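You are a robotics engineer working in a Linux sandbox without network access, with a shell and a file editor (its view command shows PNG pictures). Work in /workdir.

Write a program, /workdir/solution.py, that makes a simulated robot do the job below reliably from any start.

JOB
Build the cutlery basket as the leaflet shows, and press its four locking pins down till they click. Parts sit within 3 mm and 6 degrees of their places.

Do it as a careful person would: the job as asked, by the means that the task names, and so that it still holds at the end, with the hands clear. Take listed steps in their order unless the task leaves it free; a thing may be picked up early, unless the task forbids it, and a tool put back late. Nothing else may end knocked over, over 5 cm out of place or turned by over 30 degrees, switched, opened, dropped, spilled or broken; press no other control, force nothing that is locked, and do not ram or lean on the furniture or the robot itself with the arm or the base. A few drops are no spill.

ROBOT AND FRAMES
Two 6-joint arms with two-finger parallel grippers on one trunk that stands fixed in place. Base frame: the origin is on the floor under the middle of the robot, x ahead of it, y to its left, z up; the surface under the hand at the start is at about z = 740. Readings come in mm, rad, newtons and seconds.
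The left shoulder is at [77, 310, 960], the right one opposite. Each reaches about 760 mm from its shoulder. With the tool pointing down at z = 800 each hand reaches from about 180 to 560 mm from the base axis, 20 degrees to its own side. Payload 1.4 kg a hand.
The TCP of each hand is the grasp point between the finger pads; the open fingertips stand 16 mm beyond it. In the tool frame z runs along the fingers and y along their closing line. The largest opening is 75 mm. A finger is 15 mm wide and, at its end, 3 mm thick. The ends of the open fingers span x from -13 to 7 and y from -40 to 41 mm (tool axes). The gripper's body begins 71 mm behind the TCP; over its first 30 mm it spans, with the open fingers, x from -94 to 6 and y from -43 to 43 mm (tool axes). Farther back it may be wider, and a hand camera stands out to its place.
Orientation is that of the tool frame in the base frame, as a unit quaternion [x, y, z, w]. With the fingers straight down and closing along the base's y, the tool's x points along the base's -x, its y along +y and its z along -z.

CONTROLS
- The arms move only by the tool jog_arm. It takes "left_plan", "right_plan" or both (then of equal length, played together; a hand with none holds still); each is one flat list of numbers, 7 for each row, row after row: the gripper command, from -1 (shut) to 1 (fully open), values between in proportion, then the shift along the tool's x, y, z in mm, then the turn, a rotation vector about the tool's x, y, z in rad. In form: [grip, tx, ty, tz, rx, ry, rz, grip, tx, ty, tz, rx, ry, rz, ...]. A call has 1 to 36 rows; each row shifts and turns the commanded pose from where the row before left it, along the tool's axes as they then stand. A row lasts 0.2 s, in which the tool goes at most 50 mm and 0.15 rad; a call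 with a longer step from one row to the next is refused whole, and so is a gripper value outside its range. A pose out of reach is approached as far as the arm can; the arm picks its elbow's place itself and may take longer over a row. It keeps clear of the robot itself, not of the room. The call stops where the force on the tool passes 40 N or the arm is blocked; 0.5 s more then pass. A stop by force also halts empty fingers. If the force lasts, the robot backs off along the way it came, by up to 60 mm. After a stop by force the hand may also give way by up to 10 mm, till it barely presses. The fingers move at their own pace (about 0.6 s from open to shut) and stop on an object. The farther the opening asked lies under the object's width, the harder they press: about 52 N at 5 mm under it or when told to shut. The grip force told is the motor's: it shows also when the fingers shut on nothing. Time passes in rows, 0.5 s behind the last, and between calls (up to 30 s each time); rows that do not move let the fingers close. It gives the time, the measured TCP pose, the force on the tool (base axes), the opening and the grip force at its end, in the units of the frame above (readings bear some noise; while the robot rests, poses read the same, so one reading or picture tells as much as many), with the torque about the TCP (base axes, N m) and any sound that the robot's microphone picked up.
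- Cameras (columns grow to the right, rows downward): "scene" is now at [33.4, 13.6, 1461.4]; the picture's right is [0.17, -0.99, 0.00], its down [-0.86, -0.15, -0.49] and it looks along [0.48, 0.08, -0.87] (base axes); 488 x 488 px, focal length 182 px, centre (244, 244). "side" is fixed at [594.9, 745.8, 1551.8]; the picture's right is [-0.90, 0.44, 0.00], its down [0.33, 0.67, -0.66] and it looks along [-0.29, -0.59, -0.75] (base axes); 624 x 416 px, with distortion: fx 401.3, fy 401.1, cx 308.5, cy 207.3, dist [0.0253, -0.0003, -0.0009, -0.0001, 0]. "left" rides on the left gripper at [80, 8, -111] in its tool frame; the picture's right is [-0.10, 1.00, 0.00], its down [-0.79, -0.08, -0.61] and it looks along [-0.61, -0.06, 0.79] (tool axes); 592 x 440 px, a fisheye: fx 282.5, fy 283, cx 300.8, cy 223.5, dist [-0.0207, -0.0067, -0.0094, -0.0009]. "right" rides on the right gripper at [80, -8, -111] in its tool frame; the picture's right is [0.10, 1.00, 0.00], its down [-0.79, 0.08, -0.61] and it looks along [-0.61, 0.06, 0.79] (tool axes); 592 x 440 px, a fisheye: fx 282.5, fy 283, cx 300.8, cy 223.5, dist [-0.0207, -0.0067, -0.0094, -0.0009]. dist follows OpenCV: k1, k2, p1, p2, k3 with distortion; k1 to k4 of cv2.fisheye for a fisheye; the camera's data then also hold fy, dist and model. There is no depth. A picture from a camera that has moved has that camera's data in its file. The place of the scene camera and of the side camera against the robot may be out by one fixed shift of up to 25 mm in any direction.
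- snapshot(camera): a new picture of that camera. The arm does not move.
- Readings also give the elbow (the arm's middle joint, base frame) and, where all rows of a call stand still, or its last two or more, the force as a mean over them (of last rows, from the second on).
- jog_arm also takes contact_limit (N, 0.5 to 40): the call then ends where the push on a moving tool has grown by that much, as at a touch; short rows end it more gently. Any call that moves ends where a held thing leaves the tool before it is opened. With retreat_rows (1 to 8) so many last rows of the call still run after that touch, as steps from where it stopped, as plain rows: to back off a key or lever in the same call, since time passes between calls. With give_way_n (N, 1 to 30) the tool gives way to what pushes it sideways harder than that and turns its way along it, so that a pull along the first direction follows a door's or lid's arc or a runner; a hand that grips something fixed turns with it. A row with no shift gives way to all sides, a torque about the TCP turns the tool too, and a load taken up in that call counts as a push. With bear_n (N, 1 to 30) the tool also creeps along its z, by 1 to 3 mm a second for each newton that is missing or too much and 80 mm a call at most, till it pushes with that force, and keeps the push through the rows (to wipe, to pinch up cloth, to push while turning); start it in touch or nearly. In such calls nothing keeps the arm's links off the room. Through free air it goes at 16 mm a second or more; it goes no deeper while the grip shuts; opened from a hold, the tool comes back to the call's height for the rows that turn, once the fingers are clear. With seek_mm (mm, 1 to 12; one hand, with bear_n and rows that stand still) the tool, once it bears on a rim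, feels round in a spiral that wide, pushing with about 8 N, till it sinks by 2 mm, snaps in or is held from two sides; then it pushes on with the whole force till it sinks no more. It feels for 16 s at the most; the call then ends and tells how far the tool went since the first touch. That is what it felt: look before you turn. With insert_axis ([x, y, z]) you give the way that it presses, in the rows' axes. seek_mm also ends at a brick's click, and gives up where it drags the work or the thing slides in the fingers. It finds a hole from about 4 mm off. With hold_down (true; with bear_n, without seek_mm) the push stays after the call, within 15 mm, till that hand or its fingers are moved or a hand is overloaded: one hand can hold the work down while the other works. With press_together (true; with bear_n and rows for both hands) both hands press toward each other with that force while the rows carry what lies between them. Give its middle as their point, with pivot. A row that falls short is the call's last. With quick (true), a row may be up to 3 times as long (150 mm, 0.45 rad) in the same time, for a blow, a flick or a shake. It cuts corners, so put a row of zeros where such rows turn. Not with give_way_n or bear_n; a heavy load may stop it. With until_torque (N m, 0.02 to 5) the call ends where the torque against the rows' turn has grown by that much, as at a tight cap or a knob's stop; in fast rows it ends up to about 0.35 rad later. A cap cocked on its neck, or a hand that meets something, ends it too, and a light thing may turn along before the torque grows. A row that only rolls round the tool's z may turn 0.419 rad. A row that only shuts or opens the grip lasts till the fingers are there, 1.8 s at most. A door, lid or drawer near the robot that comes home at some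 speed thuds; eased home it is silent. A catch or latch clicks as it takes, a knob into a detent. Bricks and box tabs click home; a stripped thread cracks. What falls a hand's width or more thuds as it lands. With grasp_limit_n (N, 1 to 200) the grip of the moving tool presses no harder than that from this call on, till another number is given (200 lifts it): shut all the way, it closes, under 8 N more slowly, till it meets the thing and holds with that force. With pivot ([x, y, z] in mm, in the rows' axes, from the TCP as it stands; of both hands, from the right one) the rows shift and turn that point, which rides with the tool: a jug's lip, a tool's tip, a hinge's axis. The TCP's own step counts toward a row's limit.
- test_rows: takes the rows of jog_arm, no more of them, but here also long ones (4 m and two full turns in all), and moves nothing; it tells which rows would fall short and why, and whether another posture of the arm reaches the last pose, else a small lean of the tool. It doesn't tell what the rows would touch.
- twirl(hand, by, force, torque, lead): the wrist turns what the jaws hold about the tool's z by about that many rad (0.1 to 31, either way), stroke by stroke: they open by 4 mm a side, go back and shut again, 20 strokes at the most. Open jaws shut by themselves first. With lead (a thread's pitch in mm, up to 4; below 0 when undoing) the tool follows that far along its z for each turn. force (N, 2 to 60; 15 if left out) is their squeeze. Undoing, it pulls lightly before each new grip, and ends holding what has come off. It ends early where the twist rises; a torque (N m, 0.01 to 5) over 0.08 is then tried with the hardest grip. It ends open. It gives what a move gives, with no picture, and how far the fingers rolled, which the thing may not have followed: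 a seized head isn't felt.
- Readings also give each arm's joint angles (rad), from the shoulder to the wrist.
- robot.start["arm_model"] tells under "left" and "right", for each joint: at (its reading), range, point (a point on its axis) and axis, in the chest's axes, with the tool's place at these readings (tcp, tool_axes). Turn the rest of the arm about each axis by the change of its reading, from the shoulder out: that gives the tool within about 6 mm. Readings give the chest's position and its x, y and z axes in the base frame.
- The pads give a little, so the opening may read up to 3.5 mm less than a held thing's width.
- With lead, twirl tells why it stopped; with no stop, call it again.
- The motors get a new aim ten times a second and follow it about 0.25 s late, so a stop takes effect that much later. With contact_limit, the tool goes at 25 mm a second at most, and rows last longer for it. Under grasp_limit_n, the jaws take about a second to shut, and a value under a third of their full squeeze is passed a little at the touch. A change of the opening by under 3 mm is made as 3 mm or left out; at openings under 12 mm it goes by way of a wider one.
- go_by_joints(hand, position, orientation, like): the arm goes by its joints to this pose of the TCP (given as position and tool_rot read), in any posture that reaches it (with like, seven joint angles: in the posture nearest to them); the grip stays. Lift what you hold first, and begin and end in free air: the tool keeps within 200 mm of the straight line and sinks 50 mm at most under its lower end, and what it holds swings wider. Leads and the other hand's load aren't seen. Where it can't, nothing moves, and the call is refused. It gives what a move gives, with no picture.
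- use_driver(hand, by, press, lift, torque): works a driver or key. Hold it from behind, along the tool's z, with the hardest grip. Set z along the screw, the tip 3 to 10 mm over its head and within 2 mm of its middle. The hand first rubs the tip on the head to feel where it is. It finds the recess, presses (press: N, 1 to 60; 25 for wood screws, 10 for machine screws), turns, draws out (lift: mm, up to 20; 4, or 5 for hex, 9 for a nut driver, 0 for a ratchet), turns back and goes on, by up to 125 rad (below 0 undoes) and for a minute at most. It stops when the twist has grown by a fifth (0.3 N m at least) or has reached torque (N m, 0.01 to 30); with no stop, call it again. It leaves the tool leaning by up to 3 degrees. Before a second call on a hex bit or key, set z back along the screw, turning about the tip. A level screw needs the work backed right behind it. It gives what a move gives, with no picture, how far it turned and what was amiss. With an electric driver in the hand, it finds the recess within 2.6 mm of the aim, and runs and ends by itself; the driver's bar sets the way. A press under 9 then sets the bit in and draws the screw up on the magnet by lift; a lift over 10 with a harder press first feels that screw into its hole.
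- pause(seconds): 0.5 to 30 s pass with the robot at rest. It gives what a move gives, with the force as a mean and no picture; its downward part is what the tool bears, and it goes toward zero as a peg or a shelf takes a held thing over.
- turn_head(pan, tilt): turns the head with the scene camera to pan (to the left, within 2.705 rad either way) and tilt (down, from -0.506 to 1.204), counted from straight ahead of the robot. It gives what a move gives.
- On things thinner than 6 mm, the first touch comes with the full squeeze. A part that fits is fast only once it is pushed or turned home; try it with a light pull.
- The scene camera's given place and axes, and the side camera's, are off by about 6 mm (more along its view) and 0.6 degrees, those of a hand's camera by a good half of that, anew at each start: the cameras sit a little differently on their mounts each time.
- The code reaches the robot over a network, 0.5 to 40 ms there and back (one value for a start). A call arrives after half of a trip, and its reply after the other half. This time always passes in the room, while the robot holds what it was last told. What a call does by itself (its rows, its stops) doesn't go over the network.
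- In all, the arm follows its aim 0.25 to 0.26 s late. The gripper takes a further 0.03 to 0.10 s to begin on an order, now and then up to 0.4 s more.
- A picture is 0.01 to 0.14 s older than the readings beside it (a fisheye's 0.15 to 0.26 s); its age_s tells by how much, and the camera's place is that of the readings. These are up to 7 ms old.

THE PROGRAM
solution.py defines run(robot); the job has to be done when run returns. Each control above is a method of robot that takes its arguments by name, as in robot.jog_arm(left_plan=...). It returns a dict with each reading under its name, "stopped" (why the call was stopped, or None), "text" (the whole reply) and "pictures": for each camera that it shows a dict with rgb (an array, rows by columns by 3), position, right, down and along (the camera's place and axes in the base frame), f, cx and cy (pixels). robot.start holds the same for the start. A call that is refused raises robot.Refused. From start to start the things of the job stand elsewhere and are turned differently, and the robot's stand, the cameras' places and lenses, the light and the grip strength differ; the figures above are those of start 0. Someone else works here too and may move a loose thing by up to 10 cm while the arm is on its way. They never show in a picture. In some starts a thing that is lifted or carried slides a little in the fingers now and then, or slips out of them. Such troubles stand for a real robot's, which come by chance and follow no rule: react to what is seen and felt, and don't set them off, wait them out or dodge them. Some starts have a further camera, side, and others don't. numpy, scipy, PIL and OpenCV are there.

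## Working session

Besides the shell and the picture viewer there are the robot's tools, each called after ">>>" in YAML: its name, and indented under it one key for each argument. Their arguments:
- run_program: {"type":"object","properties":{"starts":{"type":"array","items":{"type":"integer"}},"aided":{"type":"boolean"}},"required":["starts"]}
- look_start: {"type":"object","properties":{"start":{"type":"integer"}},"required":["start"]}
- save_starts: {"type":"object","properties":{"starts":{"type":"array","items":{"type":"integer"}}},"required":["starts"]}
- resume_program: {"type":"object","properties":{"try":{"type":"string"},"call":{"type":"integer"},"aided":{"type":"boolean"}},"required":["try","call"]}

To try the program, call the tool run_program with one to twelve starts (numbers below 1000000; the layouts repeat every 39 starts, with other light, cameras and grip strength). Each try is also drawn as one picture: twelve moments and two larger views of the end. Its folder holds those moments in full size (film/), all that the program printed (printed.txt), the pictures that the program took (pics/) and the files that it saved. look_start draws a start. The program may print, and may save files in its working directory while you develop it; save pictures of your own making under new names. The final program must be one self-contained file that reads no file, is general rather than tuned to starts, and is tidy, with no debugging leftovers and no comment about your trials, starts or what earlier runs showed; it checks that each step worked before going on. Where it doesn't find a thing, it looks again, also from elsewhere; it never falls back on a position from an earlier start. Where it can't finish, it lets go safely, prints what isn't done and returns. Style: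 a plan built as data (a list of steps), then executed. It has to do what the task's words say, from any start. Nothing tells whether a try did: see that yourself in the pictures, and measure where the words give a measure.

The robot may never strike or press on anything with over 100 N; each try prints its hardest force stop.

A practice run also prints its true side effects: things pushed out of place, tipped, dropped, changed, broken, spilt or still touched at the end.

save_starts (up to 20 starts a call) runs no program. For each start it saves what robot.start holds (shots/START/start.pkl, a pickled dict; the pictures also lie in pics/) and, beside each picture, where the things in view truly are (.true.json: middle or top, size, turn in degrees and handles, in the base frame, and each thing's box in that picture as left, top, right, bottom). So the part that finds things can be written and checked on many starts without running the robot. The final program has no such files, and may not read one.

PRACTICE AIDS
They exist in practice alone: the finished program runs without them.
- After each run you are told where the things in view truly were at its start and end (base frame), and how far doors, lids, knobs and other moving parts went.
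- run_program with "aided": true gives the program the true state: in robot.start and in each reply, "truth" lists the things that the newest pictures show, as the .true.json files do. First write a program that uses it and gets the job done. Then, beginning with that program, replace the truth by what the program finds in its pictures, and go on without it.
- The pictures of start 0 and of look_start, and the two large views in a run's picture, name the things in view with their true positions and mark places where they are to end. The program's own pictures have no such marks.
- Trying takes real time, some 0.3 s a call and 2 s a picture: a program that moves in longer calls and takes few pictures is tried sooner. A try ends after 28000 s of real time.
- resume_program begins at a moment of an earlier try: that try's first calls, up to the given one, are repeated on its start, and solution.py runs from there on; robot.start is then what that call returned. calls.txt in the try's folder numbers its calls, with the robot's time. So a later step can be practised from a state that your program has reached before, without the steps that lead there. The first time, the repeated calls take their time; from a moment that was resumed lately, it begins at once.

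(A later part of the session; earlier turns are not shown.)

```bash
cd /workdir; cat src/h_grips.py; cat src/b_models.py
```

```text
# ---------------------------------------------------------------- grips and seats

PAD_X, HOVER = -3.0, 35.0
STANCE_SHARES = np.array([(3, 0, 0), (1.5, 1.5, 0), (0, 3, 0), (0, 2, 1), (0, 1, 2), (0, 0, 3)]) / 3


def pinch(point, tilt, reach, yaw=0.0):
    """The tool's pose with the pads round a point, which lies so far beyond the TCP."""
    return at(*point, yaw) @ turned(tilt * Y) @ DOWN @ at(-PAD_X, 0, -reach)


def spins(count):
    return np.array([at(yaw=yaw) for yaw in np.arange(count) * 2 * np.pi / count])


class Handling:
    """How a kind of thing is held and fitted.

    grips: tool poses in its frame, each with a cost, the width that the pads hold, and the opening
    for coming and going.  turns: the turns that leave it looking the same.  lift: how far it comes
    straight up.  points: what has to meet its seat.  spots: where to press to bring each of those
    down."""

    def __init__(self, grips, turns, lift, points, spots):
        self.grips, self.costs, self.widths, self.gaps = (np.array(column) for column in zip(*grips))
        self.turns, self.upright_turns, self.flat = turns, turns[turns[:, 2, 2] > 0], len(turns) == 2
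        self.points, self.spots = np.array(points, float), np.array(spots, float)
        self.lift = lift


def divider_handling(half, notches, height):
    """A divider is held by its top edge.  One that lies flat is pinched from notch to end, or from notch to notch."""
    plate, body, grips = Shape(DARK), gripper_balls("right", 24)[-38:], []
    plate.solid((-half, -9, 0), (half, 9, DIVIDER_HIGH))
    for x, tilt, bite in combos(np.arange(-96, 97, 12), np.arange(-45, 46, 15), (12, 22)):
        grip = pinch((x, 0, DIVIDER_HIGH - bite), tilt * DEG, 6)
        if abs(x) < half - 28 and (Solids([(plate, np.eye(4))]).distance(apply(grip, body[:, :3])) - body[:, 3]).min() > 6:
            grips.append((grip, (x / 60) ** 2 + (tilt / 28) ** 2 + (22 - bite) / 5, DIVIDER_THICK, 24))
    for a, b in np.reshape([-half, *np.add.outer(notches, (-NOTCH / 2, NOTCH / 2)).ravel(), half], (-1, 2)):
        at_end = half in (-a, b)
        for yaw, tilt, reach in combos((-90, 90), np.arange(-45, 46, 15), (9, 13, 16)):
            if reach < 16 or abs(tilt) > 20:
                grip = at((a + b) / 2, 0, height) @ turned(90 * DEG * X) @ pinch(0 * Z, tilt * DEG, reach, yaw * DEG)
                grips.append((grip, 6 - 3 * at_end + (tilt / 22) ** 2 + (reach - 9) / 3, b - a, b - a + 2.6 + 0.8 * at_end))
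    return Handling(grips, spins(2), 45, [(-half, 0, 0), (half, 0, 0)], [(30 - half, 0, DIVIDER_HIGH), (half - 30, 0, DIVIDER_HIGH)])


def frame_handling(wall, height, reach, longs, shorts, gap, lift):
    """Basket and rail are held by a long or a short wall, as near to its middle as can be."""
    x, y = BASKET_HALF - wall / 2
    places = [((u, sign * y, height), 0, u) for u in longs for sign in (-1, 1)]
    places += [((sign * x, u, height), np.pi / 2, np.hypot(u, 45)) for u in shorts for sign in (-1, 1)]
    grips = [(pinch(place, tilt * DEG, reach, yaw) @ at(z=-abs(tilt) / 9), (off / 50) ** 2 + (tilt / 28) ** 2, wall, gap)
             for place, yaw, off in places for tilt in range(-45, 46, 15)]
    return Handling(grips, spins(2), lift, np.insert(CORNERS, 2, 0, axis=1), np.insert(np.sign(CORNERS) * (100, y), 2, RAIL_HIGH, axis=1))


def post_handling():
    grips = [(pinch((0, 0, z), tilt * DEG, reach), (tilt / 35) ** 2 + (reach / 9) ** 2 + abs(z - 10) / 20 + 12 / (gap - 24), 2 * POST_RADIUS, gap)
             for tilt in np.unique(np.outer((-1, 1), (0, 15, 30, 40, 50, 60, 65, 70, 75, 80, 85, 90)))
             for z in (0, 10, 16) for reach in (2, 8, 12) for gap in (28, 32, 42)]
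    return Handling(grips, np.vstack([spins(24), spins(24) @ turned(np.pi * X)]), 40, [-POST_LONG / 2 * Z], [POST_LONG / 2 * Z])


def pin_handling():
    """A pin is held by its head or, where that can't be reached, by its shaft."""
    grips = [(pinch((0, 0, PIN_LONG - 8), tilt * DEG, reach), (tilt / 35) ** 2 + (reach / 6) ** 2 + 12 / (gap - 24) - 1.7, 2 * HEAD_RADIUS, gap)
             for tilt in range(-90, 91, 10) for reach in (6, 11) for gap in (30, 40)]
    head, fingers = Solids([(rod_shape(HEAD_RADIUS, PIN_LONG - HEAD_HIGH, PIN_LONG), np.eye(4))]), gripper_balls("right", 2 * PIN_RADIUS)
    for z, tilt, reach in combos((12, 35, 60), np.arange(-165, 166, 15), (7, 13)):
        grip = pinch((0, 0, z), tilt * DEG, reach)
        if (head.distance(apply(grip, fingers[:, :3])) - fingers[:, 3]).min() > 4:
            grips.append((grip, 5 + (reach / 8) ** 2 + abs(z - 60) / 25 + abs(abs(tilt) - 90) / 60, 2 * PIN_RADIUS, 22))
    return Handling(grips, spins(24), 55, [0 * Z], [PIN_LONG * Z])


HANDLING = {
    "long divider": divider_handling(LONG_HALF, SHORT_SLOTS, DIVIDER_HIGH - 20),
    "short divider": divider_handling(SHORT_HALF, LONG_SLOTS, 20),
    "post": post_handling(),
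    "rail": frame_handling(RAIL_BAR, 7, 11, range(-80, 81, 20), range(-40, 41, 20), 32, 120),
    "pin": pin_handling(),
    "basket": frame_handling(RIBBED_WALL, BASKET_HIGH - 16, 4, (-34, 34), (0,), 36, 40),
}


@dataclass
class Seat:
    """Where the fingers leave a thing: its pose on another thing or, with none, in the base frame.

    It slides in by depth and is caught after catch of that; then it still stands proud by so much.
    The toll is what it costs to take the thing on from there.  A seat with a taker lies in
    the air: that arm takes the thing over."""
    base: Thing
    offset: np.ndarray
    depth: float = 0.0
    catch: float = 0.0
    proud: float = 0.0
    toll: float = 0.0
    taker: Arm = None
    onward: list = None

    @property
    def pose(self):
        return self.base.pose @ self.offset if self.base else self.offset

    def misfit(self, thing):
        """How far each of a thing's points lies from its final place."""
        way, local = HANDLING[thing.kind], inverse(self.pose) @ thing.pose
        poses = way.turns @ local if way.flat else local @ way.turns
        offsets = apply(poses, way.points) - way.points + self.proud * Z
        return offsets[norm(offsets).max(-1).argmin()]

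    def holds(self, thing):
        """Whether the thing is in the seat, if not all the way."""
        misfit = self.misfit(thing)
        return not thing.hand and norm(misfit[:, :2]).max() < 5 and -8 < misfit[:, 2].min() < self.proud + max(self.depth - 4, 8)


def seat_of(thing):
    """The place where a thing now rests, as a seat to put it back in."""
    if thing.base is None:
        return Seat(None, thing.pose)
    return Seat(thing.base, inverse(thing.base.pose) @ thing.pose, min(HANDLING[thing.kind].lift, 55) - 20, 7)


class Stances:
    """The ways for an arm to have a thing at a pose, and to come down on it from a height.

    costs holds one value for each grip and turn."""

    def __init__(self, arm, pose, turns, grips, gaps, height, solids, shunned=()):
        self.arm, self.gaps, self.solids, self.known = arm, np.array(gaps), solids.near(pose[:3, 3], 480), {}
        self.poses = pose @ turns @ grips[:, None]
        extremes = gripper_balls(arm.side, 0)[-38:]
        hopeful = (apply(self.poses, extremes[:, :3])[..., 2] - extremes[:, 3]).min(-1) > TABLE
        hopeful[hopeful] = solve_joints(arm.side, self.poses[hopeful])[1] > -0.05
        hopeful &= abs(self.poses[..., 2, 1]) < 0.6
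        self.joints, self.costs = np.zeros(hopeful.shape + (3, 6)), np.full(hopeful.shape, np.inf)
        if hopeful.any():
            joints, margins = arm.joints_for(raised(self.poses[hopeful][:, None], np.array([0, 22, height])))
            self.joints[hopeful] = joints
            self.costs[hopeful] = np.where(margins.min(-1) > LEAST_MARGIN - 0.012 * arm.world.daring, awkwardness(joints, margins).mean(-1), np.inf)
        self.costs += 8 * self.poses[..., 2, 1] ** 2
        for tool in shunned:
            self.costs += 4 * np.exp(-5 * ((self.poses - tool)[..., :3, :3] ** 2).sum((-1, -2)))

    def best(self, grip):
        """The best turn for a grip, and its cost; a light brush against something is dear but allowed."""
        def tightness(index):
            gap = clearance(self.arm, STANCE_SHARES @ self.joints[grip][index], self.gaps[grip], self.solids).min(-1)
            return np.where(gap > -3.6 - 3 * self.arm.world.daring, 3 / np.clip(gap, 0.8, 12) + 5 * np.maximum(0.8 - gap, 0), np.inf)
        if grip not in self.known:
            index, cost = cheapest(self.costs[grip], tightness, batch=8)
            self.known[grip] = (index[0] if index else None), cost
        return self.known[grip]


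@dataclass
class Errand:
    """An arm takes a thing, turned so, with a grip, to a seat."""
    cost: float
    arm: Arm
    thing: Thing
    turn: np.ndarray
    grip: np.ndarray
    width: float
    gap: float
    seat: Seat


def lift_for(world, thing):
    """How far a thing has to come straight up; a divider may stand deep in the basket."""
    lift = HANDLING[thing.kind].lift
    if "divider" in thing.kind:
        lifted = apply(thing.pose, thing.shape.balls()[:, :3]) + lift * Z
        lift += 40 * (Solids([(basket.shape, basket.pose) for basket in world.of("basket")]).distance(lifted).min() < 8)
    return lift


def best_errand(world, arms, things, seats, limit=np.inf):
    """The easiest way for one of the arms to get one of some things of a kind to one of the seats, or None."""
    way, best = HANDLING[things[0].kind], None
    for arm, thing in itertools.product(arms, things):
        ignored = [hand for hand in world.hands if hand is not thing.hand] + [thing] * ("divider" in thing.kind)
        picks = Stances(arm, thing.pose, way.turns, way.grips, way.gaps, max(lift_for(world, thing), HOVER + 15),
                        world.solids(ignored), thing.misses)
        for seat in [seat for seat in seats if seat.taker is not arm and picks.costs.min() < limit]:
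            places = Stances(arm, seat.pose, way.upright_turns, way.grips, way.gaps, seat.depth + HOVER,
                             world.solids([*world.hands, thing]))
            costs = way.costs + seat.toll
            bounds = costs + picks.costs.min(1) + places.costs.min(1)
            for grip in np.argsort(bounds):
                if bounds[grip] >= limit:
                    break
                turn, cost = picks.best(grip)
                if costs[grip] + cost + places.costs[grip].min() < limit:
                    cost += costs[grip] + places.best(grip)[1]
                    if cost < limit:
                        best = Errand(cost, arm, thing, way.turns[turn], way.grips[grip], way.widths[grip], way.gaps[grip], seat)
                        limit = cost
    return best


def reach_costs(arm, way, poses, height):
    """For each of some poses of a thing and each grip, the cost of the easiest turn; obstacles are left out."""
    tools = poses[:, None, None] @ way.turns[::1 if way.flat else 2] @ way.grips[:, None]
    return np.max([awkwardness(*solve_joints(arm.side, moved(tools, z * Z))) for z in (0, height)], 0).min(-1)


# ---------------------------------------------------------------- the things' shapes

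BLUE, YELLOW, RED, WHITE, GREY, STEEL, DARK = range(7)
ASLANT, SQUARELY = 0.12, 0.8

BASKET_HALF, BASKET_HIGH, FLOOR = np.array([140.0, 105.0]), 70.0, 4.0
WALL, RIBBED_WALL = 6.0, 8.7
CORNERS = combos((-126, 126), (-91, 91))
LONG_SLOTS, SHORT_SLOTS = (-33.2, 33.2), (-67.25, 0.0, 67.25)
LONG_HALF, SHORT_HALF, DIVIDER_HIGH, DIVIDER_THICK, NOTCH = 133.0, 98.0, 76.0, 4.0, 5.0
RAIL_HIGH, RAIL_BAR = 14.0, 15.5
POST_LONG, POST_RADIUS, SPIGOT_RADIUS, BORE_RADIUS = 71.0, 11.4, 7.5, 4.25
SPIGOT = 12.5
SHOULDER_AT = POST_LONG / 2 - SPIGOT
PIN_LONG, PIN_RADIUS, HEAD_RADIUS, HEAD_HIGH = 98.0, 3.5, 11.8, 15.5
TRAY_HALF, TRAY_FLOOR, TRAY_RIM = np.array([170.4, 135.5]), 4.0, 11.0
RACK_HALF, RACK_HOLES = 93.7, (-75.0, -25.0, 25.0, 75.0)
POST_RACK_Y, POST_RACK_HIGH, PIN_RACK_Y, PIN_RACK_HIGH = 27.5, 21.0, -27.0, 44.0
CLIP_ROWS = (-90.0, -45.0, 0.0, 45.0, 90.0)
LEAFLET_WIDE, LEAFLET_HIGH, LEAFLET_LEAN = 420.0, 297.0, 30 * DEG


class Shape:
    """Boxes and upright cylinders that fill a thing, and points on its edges.

    An edge point holds its place, its tangent, the normals of the two faces that meet
    there, its colour, and for a crease, which also shows where it is no outline, how
    squarely the first face, the brighter one, has to be seen."""

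    def __init__(self, colour):
        self.colour = colour
        self.solids = np.zeros((0, 8))
        self.edges = np.zeros((0, 14))
        self.barrels = []

    def solid(self, low, high, round_=False, colour=None):
        low, high = np.minimum(low, high), np.maximum(low, high)
        row = [*(low + high) / 2, *(high - low) / 2, round_, self.colour if colour is None else colour]
        self.solids = np.vstack([self.solids, row])

    def _add(self, places, tangents, first, second, colour, crease):
        columns = np.broadcast_arrays(places, tangents, first, second)
        tags = np.tile([self.colour if colour is None else colour, crease], (len(places), 1))
        self.edges = np.vstack([self.edges, np.hstack([*columns, tags])])

    def line(self, a, b, first, second, step=5.0, colour=None, crease=0.0):
        a, b = np.array(a, float), np.array(b, float)
        count = max(1, round(norm(b - a) / step))
        shares = (np.arange(count) + 0.5)[:, None] / count
        self._add(a + shares * (b - a), unit(b - a), first, second, colour, crease)

    def ring(self, centre, radius, first=Z, hole=False, count=16, colour=None, crease=0.0):
        angles = np.arange(count) * 2 * np.pi / count
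        out = np.stack([np.cos(angles), np.sin(angles), 0 * angles], -1)
        self._add(centre + radius * out, np.cross(Z, out), first, -out if hole else out, colour, crease)

    def oblong(self, centre, half, first=Z, hole=False, cut=(5, 5), **look):
        for sign, (out, run, k) in itertools.product((-1, 1), ((X, Y, 0), (Y, X, 1))):
            middle, reach = centre + sign * half[k] * out, (half[1 - k] - cut[k]) * run
            self.line(middle - reach, middle + reach, first, out * (-sign if hole else sign), **look)

    def barrel(self, low, high, radius, xy=(0, 0), colour=None, step=4.0, fill=True):
        colour = self.colour if colour is None else colour
        count = max(1, round((high - low - 2) / step))
        heights = low + 1 + (np.arange(count) + 0.5) / count * (high - low - 2)
        self.barrels += [(*xy, z, radius, colour) for z in heights]
        if fill:
            self.solid((xy[0] - radius, xy[1] - radius, low), (xy[0] + radius, xy[1] + radius, high), True, colour)

    def balls(self):
        """Balls (x, y, z, radius) that roughly fill the shape."""
        balls = []
        for row in self.solids:
            radius = row[3:6].min()
            spans = [np.linspace(-half, half, 1 + int(np.ceil(half / 11))) for half in row[3:6] - radius]
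            balls += [(*place, radius) for place in row[:3] + combos(*spans)]
        return np.array(balls)

    def outline(self, eye):
        """The edge points that show from a place, each with the way out of its face."""
        place, tangent, first, second = (self.edges[:, i:i + 3] for i in (0, 3, 6, 9))
        sight = unit(eye - place)
        a, b = dot(first, sight), dot(second, sight)
        crease = self.edges[:, 13] > 0
        shows = np.where(crease, a > self.edges[:, 13], (a * b < 0) | ((np.minimum(a, b) < 0.03) & (np.maximum(a, b) > 0)))
        out = np.where((a > b)[:, None] | crease[:, None], second, first)
        rows = np.hstack([place, tangent, out, self.edges[:, 12:13], (crease & (b > 0))[:, None]])[shows]
        if self.barrels:
            barrels = np.array(self.barrels)
            away = (eye - barrels[:, :3]) * [1, 1, 0]
            cos = np.minimum(barrels[:, 3] / (norm(away) + 1e-9), 1)[:, None]
            for sign in (-1, 1):
                out = cos * unit(away) + sign * np.sqrt(1 - cos ** 2) * np.cross(Z, unit(away))
                sides = np.hstack([barrels[:, :3] + barrels[:, 3:4] * out, Z + 0 * out, out, barrels[:, 4:], 0 * cos])
                rows = np.vstack([rows, sides[cos[:, 0] < 0.9]])
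        return rows


def frame_shape(high, wall):
    """What basket and rail share: four walls, and corner blocks with a hole in each."""
    shape = Shape(BLUE)
    x, y = BASKET_HALF
    for sign in (-1, 1):
        shape.solid((-112, sign * (y - wall), 0), (112, sign * y, high))
        shape.solid((sign * (x - wall), -77, 0), (sign * x, 77, high))
    shape.oblong(high * Z, BASKET_HALF, crease=ASLANT)
    shape.oblong(high * Z, BASKET_HALF - wall, hole=True, cut=(30 - wall, 30 - wall), crease=ASLANT)
    for corner in CORNERS:
        sx, sy = np.sign(corner)
        shape.solid((*corner - 14, 0), (*corner + 14, high))
        shape.ring((*corner, high), 7.45, hole=True, crease=ASLANT)
        shape.line((sx * 112, sy * 81, high), (sx * 112, sy * (y - wall - 1), high), Z, -sx * X, 4, crease=ASLANT)
        shape.line((sx * 116, sy * 77, high), (sx * (x - wall - 1), sy * 77, high), Z, -sy * Y, 4, crease=ASLANT)
    return shape


def basket_shape():
    shape = frame_shape(BASKET_HIGH, WALL)
    shape.solid((*-BASKET_HALF, 0), (*BASKET_HALF, FLOOR))
    shape.oblong(0.7 * Z, BASKET_HALF - 0.5, -Z, step=10)
    for corner in CORNERS:
        shape.barrel(0, BASKET_HIGH, 5, np.sign(corner) * (BASKET_HALF - 5), step=6, fill=False)
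    return shape


def divider_shape(half, colour, notches, mouth, vents):
    """The notches reach from the middle to their mouths' height; the vents come in threes."""
    shape, thick = Shape(colour), DIVIDER_THICK / 2
    shape.solid((-half, -thick, 0), (half, thick, DIVIDER_HIGH))
    ends = [-half, *(x + side * 5 for x in notches for side in (-1, 1) if mouth), half]
    slits = [(x, NOTCH / 2, DIVIDER_HIGH / 2, abs(mouth - 8)) for x in notches] + [(x + step, 2, 13, 47) for x in vents for step in (-12, 0, 12)]
    for sign in (-1, 1):
        for (x, wide, a, b), side in itertools.product(slits, (-1, 1)):
            shape.line((x + side * wide, sign * thick, a), (x + side * wide, sign * thick, b), sign * Y, -side * X, 12, crease=SQUARELY)
        for a, b in zip(ends[::2], ends[1::2]):
            shape.line((a + 2, sign * thick, DIVIDER_HIGH), (b - 2, sign * thick, DIVIDER_HIGH), Z, sign * Y, 6)
        shape.line((-half + 4, sign * thick, 0), (half - 4, sign * thick, 0), -Z, sign * Y, 10)
        for end in (-1, 1):
            shape.line((end * half, sign * thick, 4), (end * half, sign * thick, DIVIDER_HIGH - 2), end * X, sign * Y, 4)
        shape.line((sign * half, -1.2, DIVIDER_HIGH), (sign * half, 1.2, DIVIDER_HIGH), Z, sign * X, 0.6)
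    return shape


def post_shape():
    """The origin is at the middle."""
    shape = Shape(GREY)
    end = POST_LONG / 2
    shape.barrel(-SHOULDER_AT, SHOULDER_AT, POST_RADIUS, step=3)
    shape.solid((-SPIGOT_RADIUS, -SPIGOT_RADIUS, 1 - end), (SPIGOT_RADIUS, SPIGOT_RADIUS, end - 1), True)
    for sign in (-1, 1):
        shape.barrel(*sorted((sign * SHOULDER_AT, sign * (end - 2))), SPIGOT_RADIUS, step=2.5, fill=False)
        shape.ring(sign * SHOULDER_AT * Z, POST_RADIUS, sign * Z, count=20)
        shape.ring(sign * (end - 0.2) * Z, SPIGOT_RADIUS - 1.1, sign * Z)
        shape.ring(sign * end * Z, BORE_RADIUS, sign * Z, hole=True, count=12, crease=ASLANT)
    return shape


def pin_shape():
    """The origin is at the tip."""
    shape = Shape(RED)
    neck = PIN_LONG - HEAD_HIGH
    shape.barrel(2, neck, PIN_RADIUS, colour=STEEL, step=3)
    shape.barrel(neck, PIN_LONG - 2, HEAD_RADIUS, step=2.5)
    shape.ring(neck * Z, HEAD_RADIUS, -Z, count=28)
    shape.ring((PIN_LONG - 2) * Z, HEAD_RADIUS, count=28)
    shape.ring(0.7 * Z, PIN_RADIUS - 0.7, -Z, count=12, colour=STEEL)
    return shape


def tray_shape(racks):
    shape = Shape(DARK)
    x, y = TRAY_HALF
    shape.solid((-x, -y, 0), (x, y, TRAY_FLOOR))
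    for sign in (-1, 1):
        shape.solid((-x, sign * (y - 4), 0), (x, sign * y, TRAY_RIM))
        shape.solid((sign * (x - 4), -y, 0), (sign * x, y, TRAY_RIM))
    shape.oblong(TRAY_RIM * Z, TRAY_HALF, cut=(20, 20), step=12)
    for y, half, high, hole in racks:
        shape.solid((-RACK_HALF, y - half, 0), (RACK_HALF, y + half, high), colour=WHITE)
        shape.oblong(np.array([0, y, high]), (RACK_HALF, half), colour=WHITE, crease=ASLANT)
        for x in RACK_HOLES:
            shape.ring((x, y, high), hole, hole=True, count=12, colour=WHITE, crease=ASLANT)
    return shape


def leaflet_shape():
    """The origin is at the middle of the lower edge; z runs up the sheet, x into it."""
    shape = Shape(WHITE)
    half = LEAFLET_WIDE / 2
    shape.solid((0, -half, 0), (30, half, LEAFLET_HIGH))
    for z, out in ((0, -Z), (LEAFLET_HIGH, Z)):
        shape.line((0, -half, z), (0, half, z), -X, out, 8, crease=ASLANT)
    for sign in (-1, 1):
        shape.line((0, sign * half, 0), (0, sign * half, LEAFLET_HIGH), -X, sign * Y, 8, crease=ASLANT)
    return shape


SHAPES = {
    "basket": basket_shape(),
    "rail": frame_shape(RAIL_HIGH, RAIL_BAR),
    "long divider": divider_shape(LONG_HALF, YELLOW, SHORT_SLOTS, DIVIDER_HIGH, (-100, -33.5, 33.5, 100)),
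    "short divider": divider_shape(SHORT_HALF, WHITE, LONG_SLOTS, 0, (-65.3, 0, 65.3)),
    "post": post_shape(),
    "pin": pin_shape(),
    "rail tray": tray_shape([(POST_RACK_Y, 18.3, POST_RACK_HIGH, 8.4), (PIN_RACK_Y, 15.6, PIN_RACK_HIGH, 4.9)]),
    "divider tray": tray_shape([]),
    "leaflet": leaflet_shape(),
}

# The right hand's fingers in tool axes, y counting outward from the pad: the back's outline, and the pad's far edge.
FINGER_BACKS = {-1: [(6.4, 0, 14.2), (7.8, 2.1, 12), (7.7, 5.05, -4.7), (8, 6.7, -14.6), (7.5, 22.3, -51.4), (5.3, 23.95, -62)],
                1: [(5.8, 0, 15.3), (8.1, 1.2, 11.35), (8, 4.35, -6.2), (8.2, 5.85, -15), (8.2, 22.7, -55.5), (8, 22.9, -62.4)]}
FINGER_PADS = {-1: [(-17.3, 0.5, 4.4), (-37, 1.5, -20.5)], 1: [(-17.6, 0.4, 4.4), (-44, 1.3, -30)]}


def finger_lines(side, opening):
    for sign in (-1, 1):
        way = sign if side == "right" else -sign
        yield way, *(np.array(line[sign]) * [1, way, 1] + way * opening / 2 * Y for line in (FINGER_BACKS, FINGER_PADS))


def fingers_shape(side, opening):
    shape = Shape(DARK)
    to_camera = unit(X - Z)
    for way, back, pad in finger_lines(side, opening):
        shape.line(back[0], back[1], to_camera, Z, 1.0, crease=ASLANT)
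        for a, b in zip(back[1:], back[2:]):
            shape.line(a, b, to_camera, way * Y, 2.5, crease=ASLANT)
        if opening > 18:
            shape.line(*pad, to_camera, -way * Y, 3.0, crease=ASLANT)
    return shape


def rod_shape(radius, low, high):
    shape = Shape(DARK)
    shape.barrel(low, high, radius)
    return shape


def stand_shape():
    """The plate that carries both arms, their feet, and the head's mast with room to spare."""
    shape = Shape(DARK)
    shape.solid((-60, -450, 838), (195, 450, 896))
    for y in (-300, 300):
        shape.barrel(896, 1000, 50, (SHOULDER[0], y))
    shape.barrel(896, 1600, 75, (-35, 0))
    return shape


# A finger in slices along the tool's z: the slice's place, its far edge and its thickness.
FINGER_SLICES = ((13.8, -11, 3.6), (5, -22, 6), (-5, -35, 9), (-16, -50, 12.5), (-29, -68, 17), (-44, -86, 21), (-60, -97, 24))
STAND, UPPER_ARM_ROD, FOREARM_ROD, WRIST_MOTOR = stand_shape(), rod_shape(42, 0, 300), rod_shape(52, -40, 260), rod_shape(38, -30, 98)


def gripper_shape(side, opening):
    shape = Shape(DARK)
    for (z, far, thick), way in itertools.product(FINGER_SLICES, (-1, 1)):
        shape.solid((far, way * opening / 2, min(z + 7, 16)), (8, way * (opening / 2 + thick), z - 7))
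    shape.solid((-94, -48, -101), (8, 48, -64))
    shape.barrel(-280, -101, 33, (-TCP_OFFSET, 0))
    y = 9 if side == "left" else -9
    shape.solid((-20, y - 9, -138), (75, y + 9, -118))
    shape.solid((70, y - 15, -140), (107, y + 15, -103))
    return shape


def gripper_balls(side, opening):
    """Balls that cover the fingers closely and the rest with some room to spare."""
    fingers = [(x, way * (opening + thick) / 2, z, thick / 2 + 0.4) for z, far, thick in FINGER_SLICES for way in (-1, 1)
               for x in np.linspace(far + thick / 2, 7.5 - thick / 2, 6)]
    camera = 9 if side == "left" else -9
    body = [(x, y, -80, 14) for x, y in combos(np.linspace(-86, -2, 5), np.linspace(-36, 36, 4))]
    body += [(x, y, -98, 22) for x, y in combos((-76, -12), (-26, 0, 26))]
    body += [(-TCP_OFFSET, 0, z, 42) for z in (-120, -170)] + [(x, camera, -128, 20) for x in (10, 35, 60)]
    horns = [(-91, way * (opening / 2 + y), -53, 4) for way in (-1, 1) for y in (3, 12, 21)]
    return np.array(fingers + horns + body + [(88, camera, -121, 28)])
```

```bash
cd /workdir; cat dev/log.py; cat dev/build.sh; ls runs | tail -15; cd runs/027_start104; ls | head -30; grep -n "PRESS\|PRINT\|stance\|TEXT" log.txt | cut -c1-230 | head -80
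```

```text
# ---- dev logging
import pickle,time,traceback,sys
np.set_printoptions(precision=1,suppress=True,linewidth=220)
_F=open('log.txt','w',buffering=1); _S={'t':0,'n':0,'call':0}
def log(*a): print(f"[{_S['t']:.0f}|{_S['call']}]",*a,file=_F)
def _draw(view,w,gamma=.7):
    im=(255*(np.clip(view.rgb[...,::-1],0,255)/255)**gamma).astype('u1').copy()
    for t in w.things:
        if t.fit is None or not t.fit.points or t.lost: continue
        px=view.outline(t.shape,t.pose,w.solids([t,view.hand]),view.free)[0]
        col=(0,255,0) if t.fit.used else (255,0,255)
        for p in px: im[int(p[1]+.5),int(p[0]+.5)]=col
    return im
def _wrap(cls,name,after=None,before=None):
    f=getattr(cls,name)
    def g(s,*a,**k):
        if before: before(s,*a,**k)
        r=f(s,*a,**k)
        if after: after(s,r,*a,**k)
        return r
    setattr(cls,name,g)
class Spy:
    def __init__(s,r): s.r=r; s.start=r.start; s.Refused=r.Refused
    def __getattr__(s,n):
        def f(**k):
            _S['call']+=1
            r=getattr(s.r,n)(**k); _S['t']=r.get('t',_S['t']); _S['truth']=r.get('truth',_S.get('truth'))
            if n!='snapshot':
                for l in r['text'].split('\n'):
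                    if l.strip() and not l.startswith(('t:','left_','right_','chest','head pan','left joints allow','right joints allow')) and (l not in _S.setdefault('seen',set()) or 'heard' in l or 'stopped' in l):
                        _S['seen'].add(l); log('  TEXT',l[:200])
            else:
                _S['pics']=_S.get('pics',0)+1
                for t in r.get('truth') or []:
                    o=_S.setdefault('tr',{}).setdefault(t['name'],[]); c=np.array(t['centre'])
                    if ('tray' in t['name'] or 'basket' in t['name']) and o and norm(o[-1]-c)>2.5: log('  TRUEMOVE',t['name'],o[-1],c)
                    if not o or norm(o[-1]-c)>2.5: o.append(c)
            return r
        return f
def _tag(t): return t.kind.split()[0][:2]+('T' if 'tray' in t.kind else '')
def _look(s,v,arm,*a):
    _S['n']+=1; cv2.imwrite(f"v{_S['n']:03d}.jpg",_draw(v,s.world),[1,88])
    log(f"  v{_S['n']}{'' if _S['pics']==_S['n'] else '/'+str(_S['pics'])} {arm.side[0]}",' '.join(f"{_tag(t)}{'*' if t.hand else ''}:{t.fit.points}/{t.fit.support:.2f}{'' if t.fit.used else '!'}"+(f"({norm(t.fit.step[:3]):.1f})" if t.fit.used and norm(t.fit.step[:3])>1 else '') for t in s.world.things if t.fit and (t is _S.get('thing') or t.fit.points>20 and (t.kind=='basket' or not t.fit.used or norm(t.fit.step[:3])>1.5))),_S.get('focus',str)())
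_wrap(Worker,'look',_look)
def _run(A,r,goal,points,beyond=0):
    m=A.miss(raised(goal,-beyond),points); log('  run',beyond,m[0],m[-1] if len(m)>1 else '')
_wrap(Arm,'run_in',_run)
_wrap(Arm,'push',lambda A,r,f,p,**k: log('  push',f,apply(A.tool(),p),'F',np.array(A.reply[A.side+'_contact_force'])))
_wrap(Arm,'grip',lambda A,r,g: log('  grip',g,round(A.opening,1)))
def _true(s,t):
    tr=_S.get('truth') or []; ref=s.basket if norm(t.place-s.basket.place)<230 and t is not s.basket else s.rail_tray
    b=[x for x in tr if x['name'].endswith(ref.kind)]; c=[x for x in tr if x['name'].endswith(t.kind)]
    if not b or not c: return ''
    mid={'post':0,'pin':49,'rail':7,'basket':35}.get(t.kind,38); est=apply(t.pose,mid*Z)-apply(ref.pose,(35 if ref is s.basket else 22)*Z)
    c=min(c,key=lambda x:norm(np.array(x['centre'])-b[0]['centre']-est))
    return f"t-e {np.array(c['centre'])-b[0]['centre']-est} tilt {c['tilt']}"
def _take(s,e):
    T=e.thing.pose@e.turn@e.grip; log('TAKE',e.thing.kind,e.arm.side,f'cost {e.cost:.1f} at',e.thing.place,'tool z',T[:3,2].round(2).tolist(),'phi',round(np.degrees(np.arctan2(-e.grip[0,2],-e.grip[2,2]))),'grip',e.grip[:3,3],e.gap,'q',e.arm.joints_for(T)[0])
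    _S['thing']=e.thing; _S['focus']=lambda:_true(s,e.thing)
_wrap(Worker,'take',None,_take)
def _focus(s,t,seat):
    def focus():
        p=seat.misfit(t)
        return f"rel {p[0]}{p[-1] if len(p)>1 else ''} sd {s.world.doubt(t,seat.base,HANDLING[t.kind].points)} {('in '+str(t.own_pose[:3,3])) if t.hand else ''} {_true(s,t)}" if abs(p[:,:2]).max()<30 else ''
    _S['thing']=t; _S['focus']=focus
def _fit(s,arm,t,seat,gap):
    log('FIT',t.kind,'seat',seat.pose[:3,3],seat.base and seat.base.kind); _focus(s,t,seat)
_wrap(Worker,'fit_in',None,_fit)
def _press(s,t,seat,end,f):
    log('PRESS',t.kind,t.place,round(seat.misfit(t)[end,2],1)); _focus(s,t,seat)
_wrap(Worker,'press_stance',lambda s,r,*a: log('  stance',r[0].side,r[1][:3,2].round(2).tolist()))
_wrap(Worker,'press',None,_press)
_wrap(Job,'find_again',lambda s,r,t: log('FOUND',t.kind,t.place),lambda s,t: log('SEEK',t.kind,t.place))
_wrap(Job,'search',lambda s,r,k,*a: log('POSTS',[(p.place.round().tolist(),round(np.degrees(np.arccos(abs(p.pose[2,2]))))) for p in s.world.of(k)]))
def _logged(name,show):
    f=globals()[name]
    def g(*a,**k):
        r=f(*a,**k); show(r,*a); return r
    globals()[name]=g
for _k,_n in (('post','find_posts'),('pin','find_pins')):
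    _logged(_n,lambda r,*a: log('  loose',[(round(float(x),2),p[:3,3].round().tolist()) for x,p in r[:5]])); FINDERS[_k]=globals()[_n]
_logged('find_flat',lambda r,*a: log('  flat',[(round(float(x),2),p[:3,3].round().tolist(),p[2,:3].round(2).tolist()) for x,p in r[:3]]))
for _k in FACES: FINDERS[_k]=find_flat
_wrap(Worker,'pass_on',lambda s,r,*a: log('  passed'),lambda s,arm,t,seat,gap: log('PASS',t.kind,arm.side,seat.pose[:3,3]))
_logged('sweep',lambda r,w,v,t,seat,reach: log('  sweep',t.kind,reach,r,t.place,round(w.backing(v,[t]),2)))
_wrap(World,'reconsider',lambda w,r,v,t,*a: log('  RECON',t.kind,t.place-_S['was']) if norm(t.place-_S['was'])>2 else 0,lambda w,v,t,*a: _S.update(was=t.place.copy()))
_logged('discover',lambda r,w,v,t: log('  discover',t.kind,r,t.place))
_try=try_shape
def try_shape(views,shape,guess,sig,others):
    r=_try(views,shape,guess,sig,others)
    if sys._getframe(1).f_code.co_name=='count_posts': log('  rack',round(r[0],2),r[1][:3,3]-guess[:3,3])
    return r
_print=print
def print(*a,**k):
    if not k: log('PRINT',*a)
    _print(*a,**k)
_run_plan=run
def run(robot):
    t0=time.time()
    try: _run_plan(Spy(robot))
    except Exception as e:
        log(traceback.format_exc()); print(repr(e))
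    print(_S['t'],_S['n'],round(time.time()-t0))
class _Pk(pickle.Pickler):
    def persistent_id(s,o):
        if isinstance(o,type) and globals().get(o.__name__) is o: return 'c:'+o.__name__
        if type(o) in (Spy,View): return 'n:'
        if type(o) is dict and 'pictures' in o: return 'n:'
        if type(o) is Shape:
            for k,v in SHAPES.items():
                if o is v: return 's:'+k
def _dump(s):
    try:
        _S['dumps']=_S.get('dumps',0)+1; _Pk(open(f"job{_S['call']}.pkl",'wb')).dump(s)
    except Exception as e: log('nodump',repr(e))
_wrap(Job,'recover',None,_dump)
#!/bin/bash
cd /workdir; cat src/[a-z]_*.py > dev/sol.py; cp dev/sol.py solution.py; for f in "$@"; do cat $f >> solution.py; done
026_start97
026_start98
026_start99
027_start102
027_start103
027_start104
027_start105
027_start106
027_start107
027_start108
027_start109
027_start110
027_start111
027_start112
027_start115
calls.txt
film
film.png
job166.pkl
job546.pkl
job637.pkl
job650.pkl
job668.pkl
job683.pkl
job698.pkl
job710.pkl
log.txt
pics
printed.txt
solution.py
v001.jpg
v002.jpg
v003.jpg
v004.jpg
v005.jpg
v006.jpg
v007.jpg
v008.jpg
v009.jpg
v010.jpg
v011.jpg
v012.jpg
v013.jpg
v014.jpg
v015.jpg
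139:[355|166] PRINT Setback: the fingers don't get round the long divider
468:[940|544]   TEXT stops so far: 1
469:[940|544]   TEXT stopped in row 7 (right hand): the arm was blocked; the commanded pose is now the measured one
471:[944|546] PRINT Setback: the right arm was stopped in row 7 (right hand): the arm was blocked; the commanded pose is now the measured one
536:[1074|627] PRESS pin [559.  126.  828.4] 39.6
537:[1074|627]   stance left [0.51, -0.29, -0.81]
544:[1098|637]   TEXT stops so far: 2
545:[1098|637]   TEXT stopped in row 4 (left hand): the arm was blocked (hand on something outside); the commanded pose is now the measured one
546:[1098|637] PRINT Setback: the left arm was stopped in row 4 (left hand): the arm was blocked (hand on something outside); the commanded pose is now the measured one
549:[1103|642] PRESS pin [559.2 125.7 826. ] 37.3
550:[1103|642]   stance left [0.51, -0.29, -0.81]
556:[1117|650]   TEXT stops so far: 3
557:[1117|650]   TEXT stopped in row 4 (left hand): the arm was blocked (hand on something outside); the commanded pose is now the measured one
558:[1117|650] PRINT Setback: the left arm was stopped in row 4 (left hand): the arm was blocked (hand on something outside); the commanded pose is now the measured one
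561:[1122|655] PRESS pin [559.4 125.5 826. ] 37.3
562:[1122|655]   stance left [0.51, -0.29, -0.81]
573:[1144|668] PRINT Setback: a pin hasn't clicked
576:[1148|672] PRESS pin [560.  125.1 826.3] 37.6
577:[1148|672]   stance left [0.51, -0.29, -0.81]
586:[1165|683] PRINT Setback: a pin hasn't clicked
589:[1168|687] PRESS pin [560.7 125.  826.3] 37.8
590:[1168|687]   stance left [0.51, -0.29, -0.81]
599:[1185|698] PRINT Setback: a pin hasn't clicked
602:[1189|702] PRESS pin [561.3 125.  826.1] 37.8
603:[1189|702]   stance left [0.51, -0.29, -0.81]
609:[1202|710]   TEXT stops so far: 4
610:[1202|710]   TEXT stopped in row 4 (left hand): the arm was blocked (hand on something outside); the commanded pose is now the measured one
611:[1202|710] PRINT Setback: the left arm was stopped in row 4 (left hand): the arm was blocked (hand on something outside); the commanded pose is now the measured one
614:[1208|715] PRESS pin [561.1 124.7 825.6] 37.3
615:[1208|715]   stance left [0.51, -0.29, -0.81]
624:[1225|726] PRINT Setback: a pin hasn't clicked
625:[1225|726] PRINT Not done: press pin 1 of 4 till it clicks; press pin 2 of 4 till it clicks; press pin 3 of 4 till it clicks; press pin 4 of 4 till it clicks; check the basket; take the hands away
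626:[1230|727] PRINT 1230.2 257 2637
```

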